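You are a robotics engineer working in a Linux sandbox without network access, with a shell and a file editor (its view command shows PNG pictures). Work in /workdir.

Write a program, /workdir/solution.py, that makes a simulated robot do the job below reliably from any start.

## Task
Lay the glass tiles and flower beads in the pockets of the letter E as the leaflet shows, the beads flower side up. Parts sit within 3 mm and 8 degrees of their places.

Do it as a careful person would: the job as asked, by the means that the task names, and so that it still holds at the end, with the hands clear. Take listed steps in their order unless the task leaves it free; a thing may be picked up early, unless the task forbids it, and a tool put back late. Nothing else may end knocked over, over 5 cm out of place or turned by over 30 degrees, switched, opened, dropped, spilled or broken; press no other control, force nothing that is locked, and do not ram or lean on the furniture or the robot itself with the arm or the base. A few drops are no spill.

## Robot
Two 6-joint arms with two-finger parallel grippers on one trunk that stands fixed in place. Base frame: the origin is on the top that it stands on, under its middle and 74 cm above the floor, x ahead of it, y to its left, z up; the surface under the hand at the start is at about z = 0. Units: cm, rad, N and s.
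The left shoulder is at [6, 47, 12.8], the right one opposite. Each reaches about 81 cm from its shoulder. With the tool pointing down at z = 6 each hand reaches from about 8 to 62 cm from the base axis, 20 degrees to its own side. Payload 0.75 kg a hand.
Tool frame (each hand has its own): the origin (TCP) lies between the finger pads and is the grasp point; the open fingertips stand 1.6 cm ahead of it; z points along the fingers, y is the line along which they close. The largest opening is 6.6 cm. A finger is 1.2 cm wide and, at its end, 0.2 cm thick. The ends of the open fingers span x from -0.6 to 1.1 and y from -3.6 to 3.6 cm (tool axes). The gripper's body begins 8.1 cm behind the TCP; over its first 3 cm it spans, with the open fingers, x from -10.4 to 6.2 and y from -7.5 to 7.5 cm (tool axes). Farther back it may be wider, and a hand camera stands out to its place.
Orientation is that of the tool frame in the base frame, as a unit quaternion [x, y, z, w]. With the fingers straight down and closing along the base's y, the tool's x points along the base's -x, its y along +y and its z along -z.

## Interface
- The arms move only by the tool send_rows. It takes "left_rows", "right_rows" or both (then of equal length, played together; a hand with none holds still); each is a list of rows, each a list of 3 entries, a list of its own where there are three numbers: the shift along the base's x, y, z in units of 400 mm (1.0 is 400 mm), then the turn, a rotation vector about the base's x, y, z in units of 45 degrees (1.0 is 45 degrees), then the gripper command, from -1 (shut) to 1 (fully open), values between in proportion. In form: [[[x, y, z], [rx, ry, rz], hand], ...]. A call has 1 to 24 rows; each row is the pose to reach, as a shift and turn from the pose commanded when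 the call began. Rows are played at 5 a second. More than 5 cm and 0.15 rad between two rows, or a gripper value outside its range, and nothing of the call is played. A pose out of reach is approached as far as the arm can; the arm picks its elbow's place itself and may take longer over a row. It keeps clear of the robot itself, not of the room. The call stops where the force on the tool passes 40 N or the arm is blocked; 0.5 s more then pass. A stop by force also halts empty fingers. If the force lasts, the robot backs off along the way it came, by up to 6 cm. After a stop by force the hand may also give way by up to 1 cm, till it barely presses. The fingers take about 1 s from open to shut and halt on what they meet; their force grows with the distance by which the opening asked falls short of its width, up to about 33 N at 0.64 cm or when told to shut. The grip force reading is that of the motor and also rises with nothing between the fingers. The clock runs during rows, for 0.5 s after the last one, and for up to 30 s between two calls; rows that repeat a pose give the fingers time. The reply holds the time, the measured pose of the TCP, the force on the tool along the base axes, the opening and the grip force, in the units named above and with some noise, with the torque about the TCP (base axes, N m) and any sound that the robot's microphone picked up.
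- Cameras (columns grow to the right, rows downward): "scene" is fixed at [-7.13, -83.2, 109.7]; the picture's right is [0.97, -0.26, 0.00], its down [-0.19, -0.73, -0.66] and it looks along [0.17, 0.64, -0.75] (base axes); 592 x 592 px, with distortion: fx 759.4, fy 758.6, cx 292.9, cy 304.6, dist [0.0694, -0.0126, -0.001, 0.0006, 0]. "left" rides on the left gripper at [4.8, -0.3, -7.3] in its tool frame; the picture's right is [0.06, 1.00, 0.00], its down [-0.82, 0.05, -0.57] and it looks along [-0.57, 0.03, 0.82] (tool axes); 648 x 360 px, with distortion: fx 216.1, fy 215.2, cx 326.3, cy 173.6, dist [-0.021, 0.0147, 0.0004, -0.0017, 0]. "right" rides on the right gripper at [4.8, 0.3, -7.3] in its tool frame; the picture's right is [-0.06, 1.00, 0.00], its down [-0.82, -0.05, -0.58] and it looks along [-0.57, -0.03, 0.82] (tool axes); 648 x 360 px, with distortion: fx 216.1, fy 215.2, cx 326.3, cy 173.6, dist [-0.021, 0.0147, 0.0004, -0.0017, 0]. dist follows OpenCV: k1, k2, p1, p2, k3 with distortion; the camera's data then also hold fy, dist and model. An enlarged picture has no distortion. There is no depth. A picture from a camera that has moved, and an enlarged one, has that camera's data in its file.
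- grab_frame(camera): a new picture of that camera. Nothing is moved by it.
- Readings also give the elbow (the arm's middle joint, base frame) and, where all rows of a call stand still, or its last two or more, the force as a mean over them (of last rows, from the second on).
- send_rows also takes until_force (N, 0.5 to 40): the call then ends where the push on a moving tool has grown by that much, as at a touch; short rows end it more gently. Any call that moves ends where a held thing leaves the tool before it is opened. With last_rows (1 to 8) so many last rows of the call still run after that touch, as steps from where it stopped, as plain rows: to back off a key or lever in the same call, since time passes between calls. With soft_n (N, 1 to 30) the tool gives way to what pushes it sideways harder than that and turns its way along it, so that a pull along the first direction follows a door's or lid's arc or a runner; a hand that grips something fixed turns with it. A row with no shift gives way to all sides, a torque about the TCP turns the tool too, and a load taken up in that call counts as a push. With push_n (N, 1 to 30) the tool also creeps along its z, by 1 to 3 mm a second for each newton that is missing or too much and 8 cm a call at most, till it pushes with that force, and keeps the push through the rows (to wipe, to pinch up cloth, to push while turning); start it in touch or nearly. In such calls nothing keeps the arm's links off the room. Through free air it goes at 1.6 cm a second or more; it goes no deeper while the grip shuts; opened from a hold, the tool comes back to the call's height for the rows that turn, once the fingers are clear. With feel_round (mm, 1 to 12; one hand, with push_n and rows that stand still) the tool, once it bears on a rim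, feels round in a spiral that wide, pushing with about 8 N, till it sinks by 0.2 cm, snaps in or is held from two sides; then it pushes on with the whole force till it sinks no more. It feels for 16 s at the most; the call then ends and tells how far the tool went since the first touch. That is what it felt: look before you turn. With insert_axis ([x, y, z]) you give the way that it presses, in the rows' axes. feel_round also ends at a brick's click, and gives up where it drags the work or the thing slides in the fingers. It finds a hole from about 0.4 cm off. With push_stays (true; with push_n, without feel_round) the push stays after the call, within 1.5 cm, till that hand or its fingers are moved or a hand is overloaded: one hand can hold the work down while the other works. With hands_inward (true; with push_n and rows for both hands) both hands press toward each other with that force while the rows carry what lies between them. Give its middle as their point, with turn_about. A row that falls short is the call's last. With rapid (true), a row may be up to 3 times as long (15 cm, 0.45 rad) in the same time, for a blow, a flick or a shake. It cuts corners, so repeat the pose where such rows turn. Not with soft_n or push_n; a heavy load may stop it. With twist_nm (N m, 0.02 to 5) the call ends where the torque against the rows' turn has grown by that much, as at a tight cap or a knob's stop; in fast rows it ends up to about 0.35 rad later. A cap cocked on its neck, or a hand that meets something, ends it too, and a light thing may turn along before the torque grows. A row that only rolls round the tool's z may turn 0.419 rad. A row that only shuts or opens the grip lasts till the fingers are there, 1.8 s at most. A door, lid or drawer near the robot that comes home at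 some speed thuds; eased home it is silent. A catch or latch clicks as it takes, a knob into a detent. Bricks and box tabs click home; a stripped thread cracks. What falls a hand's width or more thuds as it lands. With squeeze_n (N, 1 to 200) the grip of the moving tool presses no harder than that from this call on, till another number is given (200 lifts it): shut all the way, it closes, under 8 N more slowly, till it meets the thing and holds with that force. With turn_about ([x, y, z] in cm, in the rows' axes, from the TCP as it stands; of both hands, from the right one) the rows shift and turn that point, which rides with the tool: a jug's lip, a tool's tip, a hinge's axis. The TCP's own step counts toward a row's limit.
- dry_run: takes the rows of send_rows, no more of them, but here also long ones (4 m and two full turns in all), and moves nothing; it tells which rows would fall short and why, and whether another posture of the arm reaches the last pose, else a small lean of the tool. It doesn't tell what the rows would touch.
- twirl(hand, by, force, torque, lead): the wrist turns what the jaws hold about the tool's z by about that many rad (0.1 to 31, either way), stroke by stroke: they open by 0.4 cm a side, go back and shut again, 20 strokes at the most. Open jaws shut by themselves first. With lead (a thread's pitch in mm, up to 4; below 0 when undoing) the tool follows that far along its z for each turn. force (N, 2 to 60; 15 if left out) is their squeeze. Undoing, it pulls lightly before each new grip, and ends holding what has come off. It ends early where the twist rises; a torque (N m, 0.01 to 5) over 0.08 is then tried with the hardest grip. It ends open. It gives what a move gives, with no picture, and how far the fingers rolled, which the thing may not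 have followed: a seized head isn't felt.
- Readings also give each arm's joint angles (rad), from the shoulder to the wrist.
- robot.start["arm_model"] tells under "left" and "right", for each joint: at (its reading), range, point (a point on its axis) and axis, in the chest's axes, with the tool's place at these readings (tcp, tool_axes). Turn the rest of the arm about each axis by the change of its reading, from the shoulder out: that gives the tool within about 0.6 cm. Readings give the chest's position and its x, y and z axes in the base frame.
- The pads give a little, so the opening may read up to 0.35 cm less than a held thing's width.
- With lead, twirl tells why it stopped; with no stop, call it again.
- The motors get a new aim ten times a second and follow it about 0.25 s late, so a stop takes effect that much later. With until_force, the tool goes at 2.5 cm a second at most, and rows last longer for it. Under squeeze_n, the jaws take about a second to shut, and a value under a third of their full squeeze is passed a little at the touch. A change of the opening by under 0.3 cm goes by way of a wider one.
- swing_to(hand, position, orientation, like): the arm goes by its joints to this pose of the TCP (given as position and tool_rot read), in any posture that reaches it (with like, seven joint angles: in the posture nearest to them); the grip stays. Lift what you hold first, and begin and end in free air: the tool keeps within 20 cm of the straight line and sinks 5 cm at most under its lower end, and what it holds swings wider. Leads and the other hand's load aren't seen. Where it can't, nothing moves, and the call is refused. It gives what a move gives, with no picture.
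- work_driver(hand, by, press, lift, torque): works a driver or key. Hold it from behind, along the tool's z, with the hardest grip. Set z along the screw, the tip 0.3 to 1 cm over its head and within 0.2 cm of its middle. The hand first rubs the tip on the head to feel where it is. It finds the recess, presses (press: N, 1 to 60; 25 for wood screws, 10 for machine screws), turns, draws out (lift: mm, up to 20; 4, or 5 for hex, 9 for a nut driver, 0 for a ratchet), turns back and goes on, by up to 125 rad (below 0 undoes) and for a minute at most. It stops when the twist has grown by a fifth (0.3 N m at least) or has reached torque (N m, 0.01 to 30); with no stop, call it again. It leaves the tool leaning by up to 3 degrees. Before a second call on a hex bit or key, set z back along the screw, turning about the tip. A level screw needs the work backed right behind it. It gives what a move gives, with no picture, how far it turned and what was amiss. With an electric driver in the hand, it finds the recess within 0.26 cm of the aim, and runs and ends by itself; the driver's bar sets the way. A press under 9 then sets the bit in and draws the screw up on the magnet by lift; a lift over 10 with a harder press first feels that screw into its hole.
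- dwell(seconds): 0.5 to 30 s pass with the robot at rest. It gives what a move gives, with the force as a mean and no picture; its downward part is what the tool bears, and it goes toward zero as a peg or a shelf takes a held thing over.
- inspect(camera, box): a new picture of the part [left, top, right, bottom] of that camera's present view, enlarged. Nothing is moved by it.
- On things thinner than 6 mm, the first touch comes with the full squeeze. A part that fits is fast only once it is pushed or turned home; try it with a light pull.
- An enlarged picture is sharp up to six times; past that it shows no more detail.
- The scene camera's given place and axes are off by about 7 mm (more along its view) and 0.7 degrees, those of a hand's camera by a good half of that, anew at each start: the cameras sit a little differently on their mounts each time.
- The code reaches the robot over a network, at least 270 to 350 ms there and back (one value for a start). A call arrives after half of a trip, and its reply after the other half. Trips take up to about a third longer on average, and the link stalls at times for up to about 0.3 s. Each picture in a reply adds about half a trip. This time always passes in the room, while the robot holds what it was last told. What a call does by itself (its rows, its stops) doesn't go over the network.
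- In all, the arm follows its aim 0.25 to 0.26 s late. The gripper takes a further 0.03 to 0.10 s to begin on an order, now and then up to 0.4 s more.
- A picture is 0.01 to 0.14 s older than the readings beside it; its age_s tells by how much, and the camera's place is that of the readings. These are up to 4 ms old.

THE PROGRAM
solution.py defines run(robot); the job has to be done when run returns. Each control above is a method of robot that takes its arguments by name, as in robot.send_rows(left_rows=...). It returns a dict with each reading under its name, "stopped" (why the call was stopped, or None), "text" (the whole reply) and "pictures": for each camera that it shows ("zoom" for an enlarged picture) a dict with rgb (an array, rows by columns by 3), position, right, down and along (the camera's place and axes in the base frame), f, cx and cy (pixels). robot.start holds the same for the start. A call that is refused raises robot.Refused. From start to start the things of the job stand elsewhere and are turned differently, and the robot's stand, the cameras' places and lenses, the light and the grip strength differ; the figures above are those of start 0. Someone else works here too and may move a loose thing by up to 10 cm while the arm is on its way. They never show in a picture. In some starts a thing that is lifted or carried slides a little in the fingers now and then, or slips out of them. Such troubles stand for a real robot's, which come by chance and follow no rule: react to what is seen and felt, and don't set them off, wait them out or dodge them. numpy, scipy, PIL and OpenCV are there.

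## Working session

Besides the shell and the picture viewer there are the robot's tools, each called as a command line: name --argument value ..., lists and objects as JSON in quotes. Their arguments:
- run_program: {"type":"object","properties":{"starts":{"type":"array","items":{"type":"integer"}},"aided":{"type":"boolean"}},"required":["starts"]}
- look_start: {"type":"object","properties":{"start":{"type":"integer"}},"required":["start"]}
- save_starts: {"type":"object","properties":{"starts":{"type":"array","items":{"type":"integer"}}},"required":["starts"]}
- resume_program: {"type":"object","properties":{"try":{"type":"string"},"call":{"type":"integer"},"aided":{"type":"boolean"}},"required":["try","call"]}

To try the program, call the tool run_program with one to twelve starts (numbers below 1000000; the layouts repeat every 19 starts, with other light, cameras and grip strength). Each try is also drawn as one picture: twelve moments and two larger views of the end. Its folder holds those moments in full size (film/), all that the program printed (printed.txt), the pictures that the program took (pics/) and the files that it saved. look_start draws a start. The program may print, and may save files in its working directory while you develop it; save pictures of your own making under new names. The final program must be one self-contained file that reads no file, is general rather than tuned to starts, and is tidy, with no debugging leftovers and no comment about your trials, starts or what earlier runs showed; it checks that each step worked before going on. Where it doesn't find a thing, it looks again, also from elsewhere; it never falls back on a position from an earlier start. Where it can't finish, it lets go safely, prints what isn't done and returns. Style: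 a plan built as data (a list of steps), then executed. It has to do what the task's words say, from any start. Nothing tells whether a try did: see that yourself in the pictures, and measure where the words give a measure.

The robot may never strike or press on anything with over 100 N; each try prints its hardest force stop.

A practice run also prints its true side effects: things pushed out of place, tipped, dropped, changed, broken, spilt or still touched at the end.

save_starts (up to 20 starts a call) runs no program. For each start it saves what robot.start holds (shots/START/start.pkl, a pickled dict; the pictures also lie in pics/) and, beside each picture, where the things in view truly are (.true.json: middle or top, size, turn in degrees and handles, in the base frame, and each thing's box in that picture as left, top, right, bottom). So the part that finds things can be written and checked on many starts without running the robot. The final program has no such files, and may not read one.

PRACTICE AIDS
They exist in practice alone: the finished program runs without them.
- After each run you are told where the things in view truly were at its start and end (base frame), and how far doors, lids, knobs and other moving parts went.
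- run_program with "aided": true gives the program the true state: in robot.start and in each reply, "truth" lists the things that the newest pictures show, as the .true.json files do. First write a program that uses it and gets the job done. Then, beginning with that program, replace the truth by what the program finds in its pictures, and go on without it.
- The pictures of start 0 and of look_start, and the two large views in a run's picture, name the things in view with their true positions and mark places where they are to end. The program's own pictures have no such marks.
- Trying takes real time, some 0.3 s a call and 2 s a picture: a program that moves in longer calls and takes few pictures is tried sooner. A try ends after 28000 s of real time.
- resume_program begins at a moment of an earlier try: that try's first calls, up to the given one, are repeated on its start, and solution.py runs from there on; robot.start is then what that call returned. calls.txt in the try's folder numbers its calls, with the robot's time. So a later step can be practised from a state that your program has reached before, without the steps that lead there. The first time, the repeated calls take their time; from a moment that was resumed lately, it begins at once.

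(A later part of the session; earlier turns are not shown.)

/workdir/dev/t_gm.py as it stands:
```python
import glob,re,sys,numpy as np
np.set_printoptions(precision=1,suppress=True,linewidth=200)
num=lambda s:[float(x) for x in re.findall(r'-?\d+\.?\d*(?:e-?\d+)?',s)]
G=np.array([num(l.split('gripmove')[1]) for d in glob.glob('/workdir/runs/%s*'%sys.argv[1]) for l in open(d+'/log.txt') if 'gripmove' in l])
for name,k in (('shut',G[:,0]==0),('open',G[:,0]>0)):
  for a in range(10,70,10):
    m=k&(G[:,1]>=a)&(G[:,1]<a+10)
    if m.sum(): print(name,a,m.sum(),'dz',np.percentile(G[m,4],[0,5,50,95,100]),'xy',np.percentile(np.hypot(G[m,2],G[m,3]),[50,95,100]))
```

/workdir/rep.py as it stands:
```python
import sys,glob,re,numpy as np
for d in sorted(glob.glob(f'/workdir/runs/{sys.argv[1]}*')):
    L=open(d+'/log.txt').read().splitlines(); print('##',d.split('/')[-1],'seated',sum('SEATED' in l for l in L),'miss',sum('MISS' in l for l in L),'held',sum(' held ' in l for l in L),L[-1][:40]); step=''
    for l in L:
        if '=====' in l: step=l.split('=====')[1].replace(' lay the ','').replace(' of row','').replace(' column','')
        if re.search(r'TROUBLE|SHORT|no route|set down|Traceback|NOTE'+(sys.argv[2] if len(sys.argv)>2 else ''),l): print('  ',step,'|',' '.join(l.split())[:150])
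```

run_program --starts '[100006,100008,100009,100010,100012,100013,100014,200004,200013,200012,199996,200002]'

```text
start 100006: the program ran to its end; ended at 889 s after 651 calls; force stops 0; side effects: none; picture: runs/038_start100006/film.png
truly, at the start (base frame, cm): pocketed ee letter middle [26.6, -3.9, 1.3], turned -87.0 degrees; glass tile middle [22.7, 20.4, 1.0], turned -34.0 degrees; glass tile middle [21.1, 10.2, 1.0], turned 119.0 degrees; glass tile middle [28.0, 11.3, 1.0], turned -150.0 degrees; flower bead middle [36.3, 31.1, 0.6], turned -102.0 degrees; glass tile middle [10.1, -6.2, 0.6], turned -33.0 degrees; glass tile middle [36.6, 8.5, 0.6], turned -173.0 degrees; flower bead middle [14.2, 32.5, 0.6], turned -96.0 degrees; glass tile middle [16.2, 22.4, 1.0], turned 137.0 degrees; glass tile middle [34.7, -30.1, 0.6], turned 100.0 degrees; flower bead middle [33.5, -40.3, 0.6], turned 88.0 degrees; glass tile middle [16.5, -28.4, 1.0], turned -168.0 degrees; glass tile middle [1.9, -29.1, 0.6], turned -67.0 degrees; glass tile middle [8.4, -14.9, 0.6], turned 47.0 degrees; glass tile middle [2.3, -13.0, 0.6], turned -105.0 degrees; glass tile middle [27.5, -26.7, 1.0], turned 95.0 degrees
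truly, at the end (base frame, cm): pocketed ee letter middle [26.8, -3.9, 1.3], turned -87.0 degrees; glass tile middle [17.9, -5.8, 2.7], turned -87.0 degrees; glass tile middle [29.6, 0.7, 2.7], turned 92.0 degrees; glass tile middle [35.5, 1.1, 2.7], turned -177.0 degrees; flower bead middle [18.0, -8.8, 2.7], turned -177.0 degrees; glass tile middle [32.6, 0.8, 2.7], turned -87.0 degrees; glass tile middle [35.7, -2.0, 2.7], turned -177.0 degrees; flower bead middle [26.6, 0.6, 2.7], turned -42.0 degrees; glass tile middle [26.7, -2.4, 2.7], turned 93.0 degrees; glass tile middle [17.6, 0.1, 2.7], turned -177.0 degrees; flower bead middle [27.0, -8.5, 2.7], turned -177.0 degrees; glass tile middle [23.5, 0.4, 2.7], turned -87.0 degrees; glass tile middle [20.6, 0.3, 2.7], turned -87.0 degrees; glass tile middle [35.9, -5.0, 2.7], turned 91.0 degrees; glass tile middle [17.7, -2.9, 2.7], turned 92.0 degrees; glass tile middle [26.9, -5.3, 2.7], turned -177.0 degrees

start 100008: the program ran to its end; ended at 725 s after 556 calls; force stops 0; side effects: none; picture: runs/038_start100008/film.png
truly, at the start (base frame, cm): pocketed ee letter middle [30.0, 0.0, 1.3], turned -90.0 degrees; glass tile middle [2.6, 17.1, 0.6], turned 73.0 degrees; glass tile middle [9.0, 26.3, 0.6], turned 136.0 degrees; glass tile middle [20.8, 27.1, 1.0], turned 138.0 degrees; flower bead middle [12.6, -8.0, 0.6], turned -169.0 degrees; glass tile middle [18.1, 35.5, 0.6], turned -62.0 degrees; glass tile middle [13.0, 34.0, 0.6], turned 145.0 degrees; flower bead middle [24.6, 34.8, 0.6], turned 154.0 degrees; glass tile middle [43.4, 17.2, 0.6], turned 19.0 degrees; glass tile middle [13.1, 17.1, 0.6], turned -165.0 degrees; flower bead middle [33.8, -24.0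, 1.0], turned 48.0 degrees; glass tile middle [32.2, -34.0, 0.6], turned 59.0 degrees; glass tile middle [44.5, -15.5, 0.6], turned 0.0 degrees; glass tile middle [12.6, -0.4, 0.6], turned 26.0 degrees; glass tile middle [18.4, -32.2, 0.6], turned 4.0 degrees; glass tile middle [27.1, -33.7, 0.6], turned -125.0 degrees
truly, at the end (base frame, cm): pocketed ee letter middle [30.1, 0.0, 1.3], turned -90.0 degrees; glass tile middle [39.0, -1.5, 2.7], turned 90.0 degrees; glass tile middle [33.1, 4.5, 2.7], turned 90.0 degrees; glass tile middle [21.1, -1.5, 2.7], turned 90.0 degrees; flower bead middle [39.1, -4.6, 2.7], turned -180.0 degrees; glass tile middle [24.1, 4.4, 2.7], turned 0.0 degrees; glass tile middle [27.1, 4.5, 2.7], turned 89.0 degrees; flower bead middle [30.0, 4.5, 2.7], turned 180.0 degrees; glass tile middle [36.1, 4.4, 2.7], turned 90.0 degrees; glass tile middle [39.1, 4.5, 2.7], turned 180.0 degrees; flower bead middle [30.0, -4.6, 2.7], turned 90.0 degrees; glass tile middle [39.1, 1.4, 2.7], turned 90.0 degrees; glass tile middle [30.1, 1.5, 2.7], turned 0.0 degrees; glass tile middle [30.1, -1.5, 2.7], turned 0.0 degrees; glass tile middle [21.1, 1.5, 2.7], turned 0.0 degrees; glass tile middle [21.2, 4.5, 2.7], turned -90.0 degrees

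start 100009: the program ran to its end; ended at 695 s after 555 calls; force stops 0; side effects: none; picture: runs/038_start100009/film.png
truly, at the start (base frame, cm): pocketed ee letter middle [35.7, 0.7, 1.3], turned -87.0 degrees; glass tile middle [11.0, 5.2, 0.6], turned 80.0 degrees; glass tile middle [16.0, 27.9, 0.6], turned 100.0 degrees; glass tile middle [27.8, 19.0, 1.0], turned 73.0 degrees; flower bead middle [30.8, 14.1, 1.0], turned 144.0 degrees; glass tile middle [44.4, 20.2, 0.6], turned -23.0 degrees; glass tile middle [13.7, 15.7, 0.6], turned 84.0 degrees; flower bead middle [36.0, 34.6, 0.6], turned 7.0 degrees; glass tile middle [46.1, 34.0, 0.6], turned -145.0 degrees; glass tile middle [40.9, -18.8, 1.0], turned 174.0 degrees; flower bead middle [21.1, -7.2, 0.6], turned 165.0 degrees; glass tile middle [25.0, -32.9, 0.6], turned 52.0 degrees; glass tile middle [10.8, -14.6, 0.6], turned 65.0 degrees; glass tile middle [28.3, -16.2, 1.0], turned 133.0 degrees; glass tile middle [50.9, -17.6, 0.6], turned -1.0 degrees; glass tile middle [19.8, -19.8, 0.6], turned 77.0 degrees
truly, at the end (base frame, cm): pocketed ee letter middle [35.9, 0.7, 1.3], turned -87.0 degrees; glass tile middle [44.6, 5.7, 2.7], turned 93.0 degrees; glass tile middle [38.7, 5.4, 2.7], turned 92.0 degrees; glass tile middle [26.7, 4.7, 2.7], turned 3.0 degrees; flower bead middle [27.0, -4.1, 2.7], turned 92.0 degrees; glass tile middle [41.7, 5.6, 2.7], turned 3.0 degrees; glass tile middle [44.7, 2.7, 2.7], turned 93.0 degrees; flower bead middle [35.6, 5.2, 2.7], turned 48.0 degrees; glass tile middle [29.6, 5.0, 2.7], turned 3.0 degrees; glass tile middle [44.9, -0.3, 2.7], turned -87.0 degrees; flower bead middle [36.0, -3.8, 2.7], turned -177.0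 degrees; glass tile middle [26.8, 1.8, 2.7], turned 93.0 degrees; glass tile middle [35.7, 2.2, 2.7], turned 93.0 degrees; glass tile middle [26.9, -1.1, 2.7], turned -177.0 degrees; glass tile middle [32.7, 5.1, 2.7], turned 93.0 degrees; glass tile middle [35.9, -0.8, 2.7], turned 93.0 degrees

start 100010: the program ran to its end; ended at 719 s after 553 calls; force stops 0; side effects: none; picture: runs/038_start100010/film.png
truly, at the start (base frame, cm): pocketed ee letter middle [25.0, 10.0, 1.3], turned -90.0 degrees; glass tile middle [18.8, 44.7, 0.6], turned 9.0 degrees; glass tile middle [37.3, 46.1, 0.6], turned 2.0 degrees; glass tile middle [23.9, 43.2, 0.6], turned 54.0 degrees; flower bead middle [10.5, 11.3, 0.6], turned -84.0 degrees; glass tile middle [3.0, 14.4, 0.6], turned 138.0 degrees; glass tile middle [41.2, 23.4, 0.6], turned -163.0 degrees; flower bead middle [29.5, 28.4, 1.0], turned 68.0 degrees; glass tile middle [40.7, -1.5, 0.6], turned -65.0 degrees; glass tile middle [26.7, -10.3, 1.0], turned -168.0 degrees; flower bead middle [6.0, -8.0, 0.6], turned 107.0 degrees; glass tile middle [22.3, -8.5, 1.0], turned -178.0 degrees; glass tile middle [36.0, -6.5, 0.6], turned -24.0 degrees; glass tile middle [19.6, 24.4, 1.0], turned -136.0 degrees; glass tile middle [40.5, 14.7, 0.6], turned 169.0 degrees; glass tile middle [41.6, -17.5, 0.6], turned -149.0 degrees
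truly, at the end (base frame, cm): pocketed ee letter middle [24.9, 10.2, 1.3], turned -91.0 degrees; glass tile middle [15.8, 8.9, 2.7], turned -90.0 degrees; glass tile middle [21.9, 14.8, 2.7], turned -91.0 degrees; glass tile middle [33.8, 8.7, 2.7], turned -1.0 degrees; flower bead middle [15.9, 5.9, 2.7], turned -90.0 degrees; glass tile middle [19.0, 14.7, 2.7], turned 179.0 degrees; glass tile middle [27.9, 14.7, 2.7], turned -90.0 degrees; flower bead middle [24.9, 5.8, 2.7], turned -1.0 degrees; glass tile middle [30.9, 14.7, 2.7], turned 0.0 degrees; glass tile middle [15.9, 14.9, 2.7], turned 179.0 degrees; flower bead middle [24.9, 14.8, 2.7], turned 180.0 degrees; glass tile middle [15.9, 11.8, 2.7], turned 180.0 degrees; glass tile middle [24.8, 11.7, 2.7], turned -1.0 degrees; glass tile middle [34.0, 14.6, 2.7], turned -90.0 degrees; glass tile middle [33.9, 11.7, 2.7], turned 179.0 degrees; glass tile middle [24.8, 8.7, 2.7], turned -91.0 degrees

start 100012: the program ran to its end; ended at 1010 s after 797 calls; force stops 0; side effects: none; picture: runs/038_start100012/film.png
truly, at the start (base frame, cm): pocketed ee letter middle [35.0, 0.0, 1.3], turned -90.0 degrees; glass tile middle [50.7, 21.1, 0.6], turned -110.0 degrees; glass tile middle [17.0, 14.7, 0.6], turned -77.0 degrees; glass tile middle [37.0, 33.7, 0.6], turned 98.0 degrees; flower bead middle [40.3, 16.1, 1.0], turned -45.0 degrees; glass tile middle [45.8, 10.3, 0.6], turned -142.0 degrees; glass tile middle [45.7, -11.7, 0.6], turned 69.0 degrees; flower bead middle [29.0, 19.7, 1.0], turned 144.0 degrees; glass tile middle [34.3, 16.2, 1.0], turned -71.0 degrees; glass tile middle [20.2, 3.9, 0.6], turned -171.0 degrees; flower bead middle [25.5, -9.4, 0.6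], turned -81.0 degrees; glass tile middle [16.1, -3.6, 0.6], turned -97.0 degrees; glass tile middle [39.2, -39.3, 0.6], turned -98.0 degrees; glass tile middle [17.0, -19.9, 0.6], turned -23.0 degrees; glass tile middle [38.7, 9.1, 0.6], turned 83.0 degrees; glass tile middle [19.0, -27.4, 0.6], turned -23.0 degrees
truly, at the end (base frame, cm): pocketed ee letter middle [35.3, 0.1, 1.3], turned -90.0 degrees; glass tile middle [26.2, 4.5, 2.7], turned -89.0 degrees; glass tile middle [38.2, 4.6, 2.7], turned -90.0 degrees; glass tile middle [26.3, -1.5, 2.7], turned 1.0 degrees; flower bead middle [26.3, -4.5, 2.7], turned -89.0 degrees; glass tile middle [41.3, 4.6, 2.7], turned -89.0 degrees; glass tile middle [26.4, 1.4, 2.7], turned 0.0 degrees; flower bead middle [35.2, 4.5, 2.7], turned -180.0 degrees; glass tile middle [29.3, 4.5, 2.7], turned 1.0 degrees; glass tile middle [44.3, 4.6, 2.7], turned -180.0 degrees; flower bead middle [35.3, -4.5, 2.7], turned -89.0 degrees; glass tile middle [44.3, 1.7, 2.7], turned -89.0 degrees; glass tile middle [35.2, 1.5, 2.7], turned 1.0 degrees; glass tile middle [35.3, -1.5, 2.7], turned 0.0 degrees; glass tile middle [32.2, 4.6, 2.7], turned 91.0 degrees; glass tile middle [44.4, -1.4, 2.7], turned 0.0 degrees

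start 100013: the program ran to its end; ended at 787 s after 599 calls; force stops 0; side effects: none; picture: runs/038_start100013/film.png
truly, at the start (base frame, cm): pocketed ee letter middle [24.1, -0.9, 1.3], turned -87.0 degrees; glass tile middle [21.2, 40.0, 0.6], turned 65.0 degrees; glass tile middle [2.3, 11.9, 0.6], turned 89.0 degrees; glass tile middle [32.4, 33.6, 0.6], turned -17.0 degrees; glass tile middle [34.0, 22.4, 0.6], turned -126.0 degrees; glass tile middle [19.5, 27.0, 1.0], turned 16.0 degrees; flower bead middle [7.9, 33.1, 0.6], turned 40.0 degrees; glass tile middle [6.4, 7.9, 0.6], turned -165.0 degrees; glass tile middle [4.4, -23.7, 0.6], turned 74.0 degrees; flower bead middle [-4.8, -7.2, 0.6], turned -117.0 degrees; glass tile middle [28.9, -15.1, 0.6], turned -73.0 degrees; glass tile middle [20.7, -34.6, 0.6], turned -130.0 degrees; glass tile middle [12.0, 13.1, 1.0], turned 144.0 degrees; glass tile middle [13.1, -26.6, 1.0], turned 87.0 degrees; glass tile middle [33.2, -21.9, 0.6], turned -9.0 degrees; flower bead middle [31.2, 11.1, 0.6], turned -15.0 degrees
truly, at the end (base frame, cm): pocketed ee letter middle [24.3, -1.1, 1.3], turned -88.0 degrees; glass tile middle [33.1, 3.7, 2.7], turned 3.0 degrees; glass tile middle [27.1, 3.5, 2.7], turned -178.0 degrees; glass tile middle [15.3, -2.9, 2.7], turned 2.0 degrees; flower bead middle [15.5, -5.9, 2.7], turned 48.0 degrees; glass tile middle [24.2, 0.3, 2.7], turned -88.0 degrees; glass tile middle [33.3, 0.7, 2.7], turned 2.0 degrees; flower bead middle [24.4, -5.7, 2.7], turned -133.0 degrees; glass tile middle [30.1, 3.6, 2.7], turned -178.0 degrees; glass tile middle [33.3, -2.3, 2.7], turned 93.0 degrees; flower bead middle [24.0, 3.3, 2.7], turned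 -133.0 degrees; glass tile middle [21.1, 3.2, 2.7], turned 2.0 degrees; glass tile middle [18.0, 3.2, 2.7], turned -178.0 degrees; glass tile middle [24.4, -2.5, 2.7], turned -178.0 degrees; glass tile middle [15.3, 0.0, 2.7], turned 92.0 degrees; glass tile middle [15.1, 3.0, 2.7], turned 2.0 degrees

start 100014: the program ran to its end; ended at 772 s after 601 calls; force stops 0; side effects: none; picture: runs/038_start100014/film.png
truly, at the start (base frame, cm): pocketed ee letter middle [30.8, -1.6, 1.3], turned 90.0 degrees; glass tile middle [11.5, -1.2, 0.6], turned -36.0 degrees; glass tile middle [10.3, 5.3, 0.6], turned 129.0 degrees; glass tile middle [9.9, 17.6, 0.6], turned 38.0 degrees; flower bead middle [24.3, 31.7, 0.6], turned -79.0 degrees; glass tile middle [12.8, 35.8, 0.6], turned 148.0 degrees; glass tile middle [9.0, 27.1, 0.6], turned 144.0 degrees; flower bead middle [39.9, 19.6, 0.6], turned -88.0 degrees; glass tile middle [24.5, 36.2, 0.6], turned -118.0 degrees; glass tile middle [13.9, -7.7, 0.6], turned -29.0 degrees; flower bead middle [37.2, -23.0, 0.6], turned 15.0 degrees; glass tile middle [26.7, 15.5, 1.0], turned -168.0 degrees; glass tile middle [36.5, -34.0, 0.6], turned 39.0 degrees; glass tile middle [21.4, -19.4, 1.0], turned 28.0 degrees; glass tile middle [38.4, 12.0, 0.6], turned 72.0 degrees; glass tile middle [3.3, -25.0, 0.6], turned 143.0 degrees
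truly, at the end (base frame, cm): pocketed ee letter middle [31.2, -1.6, 1.3], turned 91.0 degrees; glass tile middle [40.2, -6.0, 2.7], turned 91.0 degrees; glass tile middle [34.2, -6.0, 2.7], turned 91.0 degrees; glass tile middle [22.2, -0.2, 2.7], turned 1.0 degrees; flower bead middle [40.1, 3.1, 2.7], turned -89.0 degrees; glass tile middle [25.2, -6.2, 2.7], turned 1.0 degrees; glass tile middle [22.3, -3.3, 2.7], turned -179.0 degrees; flower bead middle [31.1, 3.0, 2.7], turned -134.0 degrees; glass tile middle [31.2, -3.0, 2.7], turned -179.0 degrees; glass tile middle [22.3, -6.2, 2.7], turned 1.0 degrees; flower bead middle [31.3, -6.0, 2.7], turned -89.0 degrees; glass tile middle [40.2, -2.9, 2.7], turned -179.0 degrees; glass tile middle [37.3, -6.0, 2.7], turned 1.0 degrees; glass tile middle [31.1, -0.1, 2.7], turned 92.0 degrees; glass tile middle [28.3, -6.1, 2.7], turned 0.0 degrees; glass tile middle [40.2, 0.0, 2.7], turned 91.0 degrees

start 200004: the program ran to its end; ended at 2483 s after 1962 calls; force stops 0; side effects: none; picture: runs/038_start200004/film.png
truly, at the start (base frame, cm): pocketed ee letter middle [34.0, 11.2, 1.3], turned 96.0 degrees; glass tile middle [25.5, 24.6, 1.0], turned -178.0 degrees; glass tile middle [47.4, 24.7, 0.6], turned -11.0 degrees; glass tile middle [28.1, 37.4, 1.0], turned -13.0 degrees; flower bead middle [37.0, 24.4, 1.0], turned 137.0 degrees; glass tile middle [40.0, 46.2, 0.6], turned -179.0 degrees; glass tile middle [47.1, 41.4, 0.6], turned -3.0 degrees; flower bead middle [34.2, 35.2, 1.0], turned -150.0 degrees; glass tile middle [31.1, 48.3, 0.6], turned -101.0 degrees; glass tile middle [34.6, -21.4, 0.6], turned -68.0 degrees; flower bead middle [45.8, -18.8,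 0.6], turned 93.0 degrees; glass tile middle [46.6, 0.4, 0.6], turned -44.0 degrees; glass tile middle [32.6, 0.8, 0.6], turned -87.0 degrees; glass tile middle [57.1, -12.9, 0.6], turned -108.0 degrees; glass tile middle [40.3, -13.4, 1.0], turned 167.0 degrees; plywood tray middle [33.0, -10.0, 0.4], turned -90.0 degrees
truly, at the end (base frame, cm): pocketed ee letter middle [35.1, 10.9, 1.3], turned 95.0 degrees; glass tile middle [25.9, 11.6, 2.7], turned -175.0 degrees; glass tile middle [38.5, 6.7, 2.7], turned 6.0 degrees; glass tile middle [26.5, 5.6, 2.7], turned -85.0 degrees; flower bead middle [25.7, 14.6, 2.7], turned 95.0 degrees; glass tile middle [29.5, 5.8, 2.7], turned -175.0 degrees; glass tile middle [32.6, 6.2, 2.7], turned 5.0 degrees; flower bead middle [34.6, 15.4, 2.7], turned 141.0 degrees; glass tile middle [41.6, 6.9, 2.7], turned -85.0 degrees; glass tile middle [44.5, 7.2, 2.7], turned -85.0 degrees; flower bead middle [35.4, 6.4, 2.7], turned 50.0 degrees; glass tile middle [26.2, 8.5, 2.7], turned 5.0 degrees; glass tile middle [35.2, 9.4, 2.7], turned -85.0 degrees; glass tile middle [54.8, -15.1, 0.6], turned -119.0 degrees; glass tile middle [44.3, 10.2, 2.7], turned 95.0 degrees; glass tile middle [34.9, 12.3, 2.7], turned -175.0 degrees
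Could not lay the green tile of row 7, column 3: the pocket is still empty.
Could not put right the green tile of row 7, column 3: the pocket is still empty.
Not done: the green tile of row 7, column 3 does not sit in its pocket.

start 200013: the program ran to its end; ended at 864 s after 610 calls; force stops 0; side effects: none; picture: runs/038_start200013/film.png
truly, at the start (base frame, cm): pocketed ee letter middle [34.9, 6.2, 1.3], turned 92.0 degrees; glass tile middle [49.9, 27.9, 0.6], turned -94.0 degrees; glass tile middle [7.4, 11.8, 0.6], turned 34.0 degrees; glass tile middle [5.3, 30.1, 0.6], turned -34.0 degrees; flower bead middle [40.0, 40.0, 0.6], turned 62.0 degrees; glass tile middle [11.7, 19.4, 0.6], turned -35.0 degrees; glass tile middle [18.7, 10.9, 0.6], turned 106.0 degrees; flower bead middle [41.6, 24.4, 0.6], turned 133.0 degrees; glass tile middle [43.0, -7.3, 0.6], turned -26.0 degrees; glass tile middle [6.0, -14.5, 0.6], turned -180.0 degrees; flower bead middle [9.1, -25.4, 0.6], turned -110.0 degrees; glass tile middle [41.3, -25.3, 0.6], turned 72.0 degrees; glass tile middle [32.6, -34.5, 0.6], turned 47.0 degrees; glass tile middle [43.9, -12.6, 0.6], turned -72.0 degrees; glass tile middle [17.6, 2.8, 0.6], turned 50.0 degrees; glass tile middle [35.8, -23.3, 1.0], turned -179.0 degrees
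truly, at the end (base frame, cm): pocketed ee letter middle [35.4, 5.8, 1.3], turned 89.0 degrees; glass tile middle [44.3, 1.2, 2.7], turned -91.0 degrees; glass tile middle [44.3, 4.1, 2.7], turned -1.0 degrees; glass tile middle [35.4, 7.3, 2.7], turned -1.0 degrees; flower bead middle [44.4, 10.2, 2.7], turned -1.0 degrees; glass tile middle [41.3, 1.3, 2.7], turned -1.0 degrees; glass tile middle [26.4, 4.5, 2.7], turned 89.0 degrees; flower bead middle [35.4, 10.3, 2.7], turned 44.0 degrees; glass tile middle [35.3, 4.4, 2.7], turned -1.0 degrees; glass tile middle [44.4, 7.1, 2.7], turned 89.0 degrees; flower bead middle [35.3, 1.3, 2.7], turned 179.0 degrees; glass tile middle [32.3, 1.3, 2.7], turned -1.0 degrees; glass tile middle [29.4, 1.5, 2.7], turned -1.0 degrees; glass tile middle [26.5, 7.4, 2.7], turned -1.0 degrees; glass tile middle [38.3, 1.3, 2.7], turned -1.0 degrees; glass tile middle [26.4, 1.5, 2.7], turned -91.0 degrees

start 200012: the program ran to its end; ended at 634 s after 527 calls; force stops 0; side effects: none; picture: runs/038_start200012/film.png
truly, at the start (base frame, cm): pocketed ee letter middle [38.2, 11.2, 1.3], turned -90.0 degrees; glass tile middle [51.1, 31.5, 0.6], turned -147.0 degrees; glass tile middle [35.4, 49.2, 0.6], turned 130.0 degrees; glass tile middle [39.3, -4.5, 1.0], turned 64.0 degrees; flower bead middle [26.4, 27.4, 1.0], turned 66.0 degrees; glass tile middle [18.6, 40.2, 0.6], turned 106.0 degrees; glass tile middle [42.7, 36.5, 1.0], turned -5.0 degrees; flower bead middle [18.6, 29.9, 0.6], turned -31.0 degrees; glass tile middle [52.0, 1.1, 0.6], turned 113.0 degrees; glass tile middle [17.7, -6.1, 0.6], turned -151.0 degrees; flower bead middle [12.4, -9.9, 0.6], turned -7.0 degrees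; glass tile middle [28.1, -5.3, 1.0], turned 60.0 degrees; glass tile middle [25.5, -25.3, 0.6], turned 22.0 degrees; glass tile middle [33.7, -3.1, 1.0], turned -83.0 degrees; glass tile middle [35.1, -23.5, 0.6], turned -56.0 degrees; flower bead middle [49.7, -19.0, 0.6], turned 143.0 degrees
truly, at the end (base frame, cm): pocketed ee letter middle [39.0, 11.3, 1.3], turned -88.0 degrees; glass tile middle [29.9, 15.4, 2.7], turned 92.0 degrees; glass tile middle [47.9, 13.0, 2.7], turned 2.0 degrees; glass tile middle [48.0, 10.0, 2.7], turned 91.0 degrees; flower bead middle [48.0, 6.9, 2.7], turned -6.0 degrees; glass tile middle [32.9, 15.6, 2.7], turned 92.0 degrees; glass tile middle [35.8, 15.7, 2.7], turned -88.0 degrees; flower bead middle [38.8, 15.8, 2.7], turned 47.0 degrees; flower bead middle [39.0, 6.8, 2.7], turned 1.0 degrees; glass tile middle [41.8, 15.9, 2.7], turned 92.0 degrees; glass tile middle [38.9, 12.8, 2.7], turned 2.0 degrees; glass tile middle [30.1, 9.6, 2.7], turned 92.0 degrees; glass tile middle [29.9, 12.6, 2.7], turned -88.0 degrees; glass tile middle [39.1, 9.8, 2.7], turned -178.0 degrees; flower bead middle [30.0, 6.4, 2.7], turned -134.0 degrees; spare glass tile middle [34.2, 29.8, 1.0], turned -99.0 degrees

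start 199996: the program ran to its end; ended at 644 s after 522 calls; force stops 0; side effects: none; picture: runs/038_start199996/film.png
truly, at the start (base frame, cm): pocketed ee letter middle [40.6, 0.4, 1.3], turned -81.0 degrees; glass tile middle [23.3, -1.8, 0.6], turned -124.0 degrees; glass tile middle [9.3, 8.6, 0.6], turned 140.0 degrees; glass tile middle [50.1, -14.5, 0.6], turned 130.0 degrees; flower bead middle [17.7, -1.6, 0.6], turned 78.0 degrees; glass tile middle [30.3, 36.0, 0.6], turned 47.0 degrees; glass tile middle [19.6, 21.7, 0.6], turned -19.0 degrees; flower bead middle [47.5, 27.1, 0.6], turned 114.0 degrees; glass tile middle [15.9, 31.3, 0.6], turned -146.0 degrees; glass tile middle [43.6, -36.7, 0.6], turned 75.0 degrees; flower bead middle [32.0, -12.9, 1.0], turned 147.0 degrees; glass tile middle [46.5, -19.6, 0.6], turned 1.0 degrees; glass tile middle [36.9, -13.4, 1.0], turned -9.0 degrees; glass tile middle [18.6, -17.6, 0.6], turned 115.0 degrees; glass tile middle [16.0, -30.4, 0.6], turned -77.0 degrees; glass tile middle [11.0, -26.2, 0.6], turned -42.0 degrees
truly, at the end (base frame, cm): pocketed ee letter middle [41.8, 1.1, 1.3], turned -82.0 degrees; glass tile middle [50.0, 6.8, 2.7], turned -172.0 degrees; glass tile middle [32.6, 1.4, 2.7], turned 98.0 degrees; glass tile middle [42.0, -0.3, 2.7], turned 98.0 degrees; flower bead middle [51.3, -2.2, 2.7], turned 53.0 degrees; glass tile middle [47.2, 6.4, 2.7], turned 98.0 degrees; glass tile middle [50.4, 3.9, 2.7], turned 7.0 degrees; flower bead middle [41.2, 5.6, 2.7], turned 143.0 degrees; glass tile middle [35.2, 4.8, 2.7], turned -82.0 degrees; glass tile middle [32.2, 4.3, 2.7], turned -172.0 degrees; flower bead middle [42.4, -3.4, 2.7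], turned -172.0 degrees; glass tile middle [44.1, 6.0, 2.7], turned 98.0 degrees; glass tile middle [41.5, 2.6, 2.7], turned 7.0 degrees; glass tile middle [50.9, 0.9, 2.7], turned 98.0 degrees; glass tile middle [38.2, 5.2, 2.7], turned -172.0 degrees; glass tile middle [33.0, -1.6, 2.7], turned 8.0 degrees

start 200002: the program ran to its end; ended at 706 s after 579 calls; force stops 0; side effects: none; picture: runs/038_start200002/film.png
truly, at the start (base frame, cm): pocketed ee letter middle [33.0, 11.2, 1.3], turned -85.0 degrees; glass tile middle [32.5, 33.7, 1.0], turned 175.0 degrees; glass tile middle [21.2, 42.6, 0.6], turned 101.0 degrees; glass tile middle [35.1, 23.2, 1.0], turned -128.0 degrees; flower bead middle [32.2, 44.0, 0.6], turned 21.0 degrees; glass tile middle [20.3, 26.4, 1.0], turned -164.0 degrees; glass tile middle [14.3, 30.9, 0.6], turned -35.0 degrees; flower bead middle [43.0, 34.2, 0.6], turned -21.0 degrees; glass tile middle [43.6, 43.3, 0.6], turned 85.0 degrees; glass tile middle [26.1, -26.4, 0.6], turned -83.0 degrees; flower bead middle [45.3, -23.0, 0.6], turned 111.0 degrees; glass tile middle [42.7, -10.0, 0.6], turned -170.0 degrees; glass tile middle [32.8, -4.7, 1.0], turned -151.0 degrees; glass tile middle [6.1, -19.2, 0.6], turned -108.0 degrees; glass tile middle [10.1, -8.7, 0.6], turned -78.0 degrees; glass tile middle [26.3, -21.2, 0.6], turned 1.0 degrees
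truly, at the end (base frame, cm): pocketed ee letter middle [33.5, 11.4, 1.3], turned -83.0 degrees; glass tile middle [41.9, 17.0, 2.7], turned 97.0 degrees; glass tile middle [35.9, 16.2, 2.7], turned 7.0 degrees; glass tile middle [42.6, 11.0, 2.7], turned -173.0 degrees; flower bead middle [43.0, 8.0, 2.7], turned -39.0 degrees; glass tile middle [27.1, 15.1, 2.7], turned -83.0 degrees; glass tile middle [42.2, 13.9, 2.7], turned -83.0 degrees; flower bead middle [32.9, 15.9, 2.7], turned 142.0 degrees; glass tile middle [39.0, 16.6, 2.7], turned 6.0 degrees; glass tile middle [33.6, 9.9, 2.7], turned 7.0 degrees; flower bead middle [34.0, 6.9, 2.7], turned -173.0 degrees; glass tile middle [24.4, 11.9, 2.7], turned -84.0 degrees; glass tile middle [33.3, 12.9, 2.7], turned -173.0 degrees; glass tile middle [24.7, 8.8, 2.7], turned -83.0 degrees; glass tile middle [30.1, 15.5, 2.7], turned -83.0 degrees; glass tile middle [24.1, 14.8, 2.7], turned 7.0 degrees
```

```bash
cd /workdir && python3 dev/t_gm.py 038; python3 rep.py 038 | grep -v "no route\|NOTE search\|unconfirmed" | cut -c1-170 | awk '/^##/{n=0} {if(n++<22) print}'
```

```text
shut 10 17 dz [-1.  -0.9 -0.4  0.3  0.5] xy [0.5 0.9 1. ]
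shut 20 42 dz [-1.3 -1.1 -0.4  0.3  0.4] xy [0.6 1.1 1.6]
shut 30 56 dz [-1.4 -0.8 -0.2  0.3  0.5] xy [0.4 1.3 2.6]
shut 40 43 dz [-1.  -0.7  0.1  1.   1.4] xy [0.5 1.5 2.7]
shut 50 46 dz [-1.5 -1.2  0.2  1.9  3.9] xy [0.7 2.  2.3]
shut 60 50 dz [-3.3 -0.4  0.3  2.1  3.2] xy [0.7 1.9 2.2]
open 30 12 dz [-1.  -0.8 -0.3  0.1  0.2] xy [0.4 1.4 1.8]
open 40 57 dz [-5.  -1.1 -0.1  0.5  1.2] xy [0.9 2.3 4.4]
open 50 120 dz [-3.8 -2.1 -0.2  1.6  3.2] xy [0.8 3.5 5.4]
open 60 63 dz [-4.7 -4.3 -1.   2.2  2.5] xy [0.8 3.  3.8]
## 038_start100006 seated 34 miss 83 held 22  889.0 p214 cpu 59.45
   yellow tile 1, 2 | 289.1 p69 TROUBLE the part is not where it was
   yellow tile 1, 2 | 314.6 p73 SHORT [ 3.08 2.42 -1.42 -0.04 0.02 0. ] stopped in row 1 (right hand): the held thing left the tool; the commanded pose is now the measure
   yellow tile 1, 2 | 314.6 p73 TROUBLE stopped in row 1 (right hand): the held thing left the tool; the commanded pose is now the measured one
   yellow tile 1, 2 | 335.9 p76 NOTE examine yellow [36. 6.2 2.5] 0.77 [36.98 8.01 0.55] [ 0.18 -83.46] True
   yellow tile 1, 2 | 350.3 p79 set down [10. 6. 0.] [41.33 -1.47 0.63 -0.05 0.2 ] 0.00
   red bead 1, 4 | 632.6 p152 NOTE second descent
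   red bead 1, 4 | 643.1 p154 NOTE second descent
   red bead 1, 4 | 643.1 p154 TROUBLE the fingers do not get round the part
## 038_start100008 seated 35 miss 80 held 22  724.3 p193 cpu 51.42
## 038_start100009 seated 34 miss 92 held 19  695.2 p196 cpu 48.23
## 038_start100010 seated 33 miss 82 held 16  718.8 p194 cpu 48.92
   green tile 7, 1 | 210.2 p48 TROUBLE the part is not where it was
## 038_start100012 seated 32 miss 89 held 20 1009.5 p269 cpu 80.19
   white tile 6, 1 | 815.3 p234 TROUBLE no white part is to be seen
   white tile 6, 1 | 834.7 p237 NOTE examine white [ 35.6 -10.2 2.5] 0 [0. 0. 0.6] [ 0. -0.] False
   white tile 6, 1 | 848.8 p239 NOTE examine white [ 35.8 -14.2 2.5] 0 [0. 0. 0.6] [ 0. -0.] False
   white tile 6, 1 | 864.8 p241 NOTE examine white [ 39.8 -10.2 2.5] 0 [0. 0. 0.6] [ 0. -0.] False
   white tile 6, 1 | 888.1 p244 NOTE examine white [38.6 18.2 2.5] 0 [0. 0. 0.6] [ 0. -0.] False
   white tile 6, 1 | 901.8 p246 NOTE examine white [29.2 10.4 2.5] 0 [0. 0. 0.6] [ 0. -0.] False
   white tile 6, 1 | 917.4 p248 NOTE examine white [34.6 15. 2.5] 0.75 [34.78 16. 1.02] [ 0.32 19.27] True
   white tile 6, 1 | 933.2 p252 set down [13. 0. 0.] [47.56 -1.42 0.6 -0.14 -0. ] 0.00
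## 038_start100013 seated 38 miss 87 held 18  786.9 p209 cpu 54.43
## 038_start100014 seated 32 miss 76 held 17  771.3 p203 cpu 55.10
   red bead 1, 4 | 584.0 p152 NOTE second descent
## 038_start199996 seated 35 miss 71 held 16  643.5 p179 cpu 47.45
   yellow tile 7, 2 | 338.9 p87 TROUBLE the part is not where it was
## 038_start200002 seated 34 miss 86 held 16  706.0 p201 cpu 49.40
## 038_start200004 seated 35 miss 75 held 78 2482.3 p505 cpu 199.47
   green tile 7, 3 | 292.4 p76 set down [ 57.34 -12.19 -0.16] [62.03 0.6 0.54 0.68 0.38] 0.00
   green tile 7, 3 | 322.4 p81 set down [ 57.32 -12.35 -0.16] [61.97 0.59 0.59 0.68 0.38] 0.00
   green tile 7, 3 | 353.1 p87 set down [ 57.33 -12.36 -0.19] [61.92 0.59 0.56 0.66 0.38] 0.00
   green tile 7, 3 | 382.8 p92 set down [ 57.28 -12.29 -0.15] [62.08 0.6 0.72 0.67 0.38] 0.00
   green tile 7, 3 | 411.4 p97 set down [ 57.32 -12.36 -0.16] [61.94 0.59 0.5 0.67 0.38] 0.00
   green tile 7, 3 | 425.3 p98 TROUBLE the pocket is still empty
   green tile 7, 3 | 441.9 p102 set down [ 57.23 -12.27 -0.13] [62. 0.6 0.62 0.67 0.38] 0.00
   green tile 7, 3 | 475.0 p108 set down [ 57.34 -12.31 -0.03] [61.87 0.59 0.54 0.66 0.37] 0.00
   green tile 7, 3 | 505.4 p113 set down [ 57.18 -12.41 -0.16] [61.86 0.6 0.64 0.66 0.38] 0.00
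   green tile 7, 3 | 536.8 p119 set down [ 57.19 -12.48 -0.18] [61.78 0.59 0.54 0.65 0.37] 0.00
   green tile 7, 3 | 566.5 p124 set down [ 57.25 -12.49 -0.16] [61.83 0.59 0.54 0.64 0.38] 0.00
   green tile 7, 3 | 580.4 p125 TROUBLE the pocket is still empty
   green tile 7, 3 | 596.9 p129 set down [ 57.31 -12.49 -0.16] [61.91 0.59 0.64 0.64 0.38] 0.00
   green tile 7, 3 | 626.6 p134 set down [ 57.27 -12.47 -0.15] [61.91 0.59 0.64 0.64 0.38] 0.00
   green tile 7, 3 | 655.1 p139 set down [ 57.2 -12.5 -0.14] [61.66 0.59 0.57 0.65 0.37] 0.00
   green tile 7, 3 | 684.5 p144 set down [ 57.32 -12.51 -0.16] [61.93 0.59 0.51 0.63 0.37] 0.00
   green tile 7, 3 | 713.0 p149 set down [ 57.27 -12.55 -0.15] [61.81 0.59 0.77 0.64 0.38] 0.00
   green tile 7, 3 | 727.0 p150 TROUBLE the pocket is still empty
   green tile 7, 3 | 743.6 p154 set down [ 57.21 -12.66 -0.16] [61.81 0.59 0.6 0.63 0.38] 0.00
   green tile 7, 3 | 773.3 p159 set down [ 57.26 -12.69 -0.15] [61.77 0.59 0.71 0.63 0.38] 0.00
   green tile 7, 3 | 805.4 p165 set down [ 57.29 -12.59 -0.15] [61.76 0.59 0.69 0.63 0.37] 0.00
## 038_start200012 seated 32 miss 80 held 19  634.2 p183 cpu 47.94
   yellow tile 5, 1 | 337.4 p91 SHORT [-0.07 0.39 -0.65 0.02 -0.01 -0. ] stopped in row 16 (left hand): the held thing left the tool; the commanded pose is now the measur
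   yellow tile 5, 1 | 337.4 p91 TROUBLE stopped in row 16 (left hand): the held thing left the tool; the commanded pose is now the measured one
   yellow tile 5, 1 | 350.8 p94 NOTE examine yellow [35.4 15.8 2.5] 0.71 [35.04 15.89 2.64] [0.25 0.44] True
   white tile 2, 1 | 526.4 p150 NOTE second descent
## 038_start200013 seated 36 miss 93 held 17  863.3 p207 cpu 53.42
   green tile 7, 3 | 250.9 p56 TROUBLE the part is not where it was
```

```bash
cd /workdir && grep -v " dry " runs/038_start200004/log.txt | awk '/===== lay the green tile of row 7, column 3/{p=1} p{print; if(n++>75) exit}' | cut -c1-190
```

```text
 238.2 p62 ===== lay the green tile of row 7, column 3
 238.2 p62 NOTE search green [22. 12.  0.]
 242.3 p62    went left [36.54 -1.12 22.   -0.02  0.  ] 9 [-4.84  2.88 -4.36]
 242.3 p64 NOTE search green [22. 35.  0.]
 246.5 p64    went left [23.85 -0.61 22.   -0.03 -0.26] 6 [-1.59  2.42 -3.31]
 246.5 p65 NOTE search green [ 22. -12.   0.]
 249.6 p65    went left [25.  0. 24.  0.  0.] 5 [-1.32  0.09 -0.82]
 253.0 p65    went right [37.    1.14 22.    0.    0.  ] 10 [1.43 3.06 0.84]
 253.0 p66 NOTE search green [ 22. -35.   0.]
 256.4 p66    went right [18.52  0.63 22.    0.01  0.  ] 6 [-1.33 -1.49 -4.76]
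 256.4 p67 NOTE search green [36. 12.  0.]
 259.6 p67    went right [25.  0. 24.  0.  0.] 5 [ 2.11 -0.61  1.87]
 262.9 p67    went left [44.16 -0.85 22.   -0.02  0.  ] 10 [ 1.03 -0.64  1.53]
 262.9 p69 NOTE search green [36. 35.  0.]
 267.1 p69    went left [30.38 -0.36 22.   -0.02  0.  ] 6 [-2.4  -0.26 -3.76]
 267.1 p70 NOTE search green [ 36. -12.   0.]
 269.8 p70    went left [25.  0. 24.  0.  0.] 3 [-2.22  0.87 -1.86]
 273.1 p70    went right [44.61  0.86 22.    0.    0.  ] 10 [-0.66  0.74  0.7 ]
 273.1 p71 NOTE search green [ 36. -35.   0.]
 276.5 p71    went right [30.83  0.37 22.    0.01  0.  ] 6 [-0.19 -0.16 -2.28]
 276.5 p72   new part green [ 56.78 -12.51]
 276.5 p72 choose (6, 2) green [[6.8]]
 280.4 p72    went right [59.94  0.59  8.    0.    0.38] 8 [4.65 2.44 4.23]
 280.4 p73   part green green [0.94 0.82 0.51 0.42] [  0.16  -0.59  -1.51  -0.13   0.06 -17.23] at [ 57.24 -12.26  -0.15] 0.02
 280.4 p73   outlined 0.92 1.00
 284.5 p73    went right [61.92  0.6   2.96  0.67  0.38] 8 [ -2.46   0.01 -11.06]
 284.5 p73 pick right green [ 57.24 -12.26  -0.15] [61.92  0.6   0.56  0.67  0.38] 1.19 3.70  
 284.5 p74   part green green [0.95 0.84] [ 1.05 -1.12  0.18 -0.36 -0.26 -0.13] at [ 57.38 -12.19  -0.13] 0.18
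 284.5 p74   outlined 0.95 1.00
 286.5 p74    step [1.45 2.29 2.68] turn 
 287.8 p74    step [ 0.75 -0.34 -3.21]  
 289.0 p74    step [ 0.26 -0.05  0.51]  
 289.0 p75   part green green [0.98 0.91] [-0.03  0.37 -0.24  0.02 -0.23  0.21] at [ 57.34 -12.19  -0.16] 0.18
 289.0 p75   outlined 0.98 1.00
 289.0 p75   grip miss [ 0.1  -0.03 -0.28]
 290.8 p75    gripmove 0.00 62.05 [-0.48  0.51 -0.25]
 290.8 p75   shut 2.09 [-2.57  0.   -6.36  0.   21.8   0.  ]
 292.4 p75    step [-2.09 -0.78 -1.73]  
 292.4 p76   held 2.09 0.92 0.82 [ 0.12 -0.12 -0.14 -0.35 -0.02 -0.23]
 292.4 p76   grip height [-2.51 -0.12 -6.53 -0.38 21.78 -0.16]
 292.4 p76 set down [ 57.34 -12.19  -0.16] [62.03  0.6   0.54  0.68  0.38] 0.00
 296.6 p76    went right [59.89  0.57  5.43  0.71  0.38] 6 [-1.2  -0.66  2.83]
 296.6 p77   still 2.09 0.87 0.77 [-0.26 -0.06 -0.   -0.03  0.05  0.56]
 299.9 p77    went right [62.03  0.6   2.04  0.68  0.38] 6 [ -0.22  -2.78 -11.22]
 301.2 p77    step [1.03 1.8  3.42] turn 
 302.4 p77    step [0.57 1.64 0.33]  touch
 303.8 p77    step [ 0.31  1.4  -1.77]  touch
 303.8 p77   put [ 57.31 -12.33  -0.18]
 305.0 p77    gripmove 3.70 61.93 [-0.18 -0.74 -1.18]
 306.7 p77    step [0.06 0.46 4.68]  
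 306.7 p77 choose (6, 2) green [[6.8]]
 309.8 p77    went right [60.48  0.59  8.    0.    0.38] 8 [-1.25  0.11  6.21]
 309.8 p78   part green green [0.89 0.81 0.49 0.41] [  0.02  -1.06  -0.8   -0.17   0.05 -17.47] at [ 57.22 -12.44  -0.08] 0.09
 309.8 p78   outlined 0.91 1.00
 314.2 p78    went right [61.81  0.59  3.03  0.67  0.38] 10 [-0.04 -1.33 -8.92]
 314.2 p78 pick right green [ 57.22 -12.44  -0.08] [61.81  0.59  0.63  0.67  0.38] 1.13 3.70  
 314.2 p79   part green green [0.95 0.81] [ 1.42 -0.67 -0.92  0.28 -0.24 -0.11] at [ 57.33 -12.32  -0.17] 0.13
 314.2 p79   outlined 0.95 1.00
 316.2 p79    step [1.76 1.93 1.3 ] turn 
 317.6 p79    step [1.71 1.11 2.99]  
 318.9 p79    step [-0.82 -0.22 -0.27]  
 318.9 p80   part green green [0.98 0.92] [-0.32 -0.01  0.15  0.   -0.2   0.08] at [ 57.32 -12.35  -0.16] 0.07
 318.9 p80   outlined 0.98 1.00
 318.9 p80   grip miss [0.91 0.52 0.12]
 320.7 p80    gripmove 0.00 62.04 [0.43 0.1  0.52]
 320.7 p80   shut 2.09 [-3.43  0.   -6.44  0.   21.75  0.  ]
 322.4 p80    step [-3.16 -1.68 -5.24]  
 322.4 p81   held 2.09 0.89 0.79 [ 0.31 -0.06 -0.21 -0.15 -0.22 -0.3 ]
 322.4 p81   grip height [-3.22 -0.06 -6.76 -0.2  21.53 -0.27]
 322.4 p81 set down [ 57.32 -12.35  -0.16] [61.97  0.59  0.59  0.68  0.38] 0.00
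 326.4 p81    went right [59.82  0.57  5.49  0.71  0.38] 5 [-1.28 -0.74  3.37]
 326.4 p82   still 2.09 0.81 0.71 [-0.16 -0.06 -0.   -0.02  0.04  0.05]
 329.6 p82    went right [61.97  0.59  2.09  0.68  0.38] 6 [ 0.41 -2.99 -5.16]
 330.9 p82    step [ 0.22  0.71 -0.71] turn 
 332.1 p82    step [0.58 0.68 0.58]  touch
 333.3 p82    step [ 0.09  0.21 -1.52]  touch
 333.3 p82   put [ 57.31 -12.37  -0.2 ]
```

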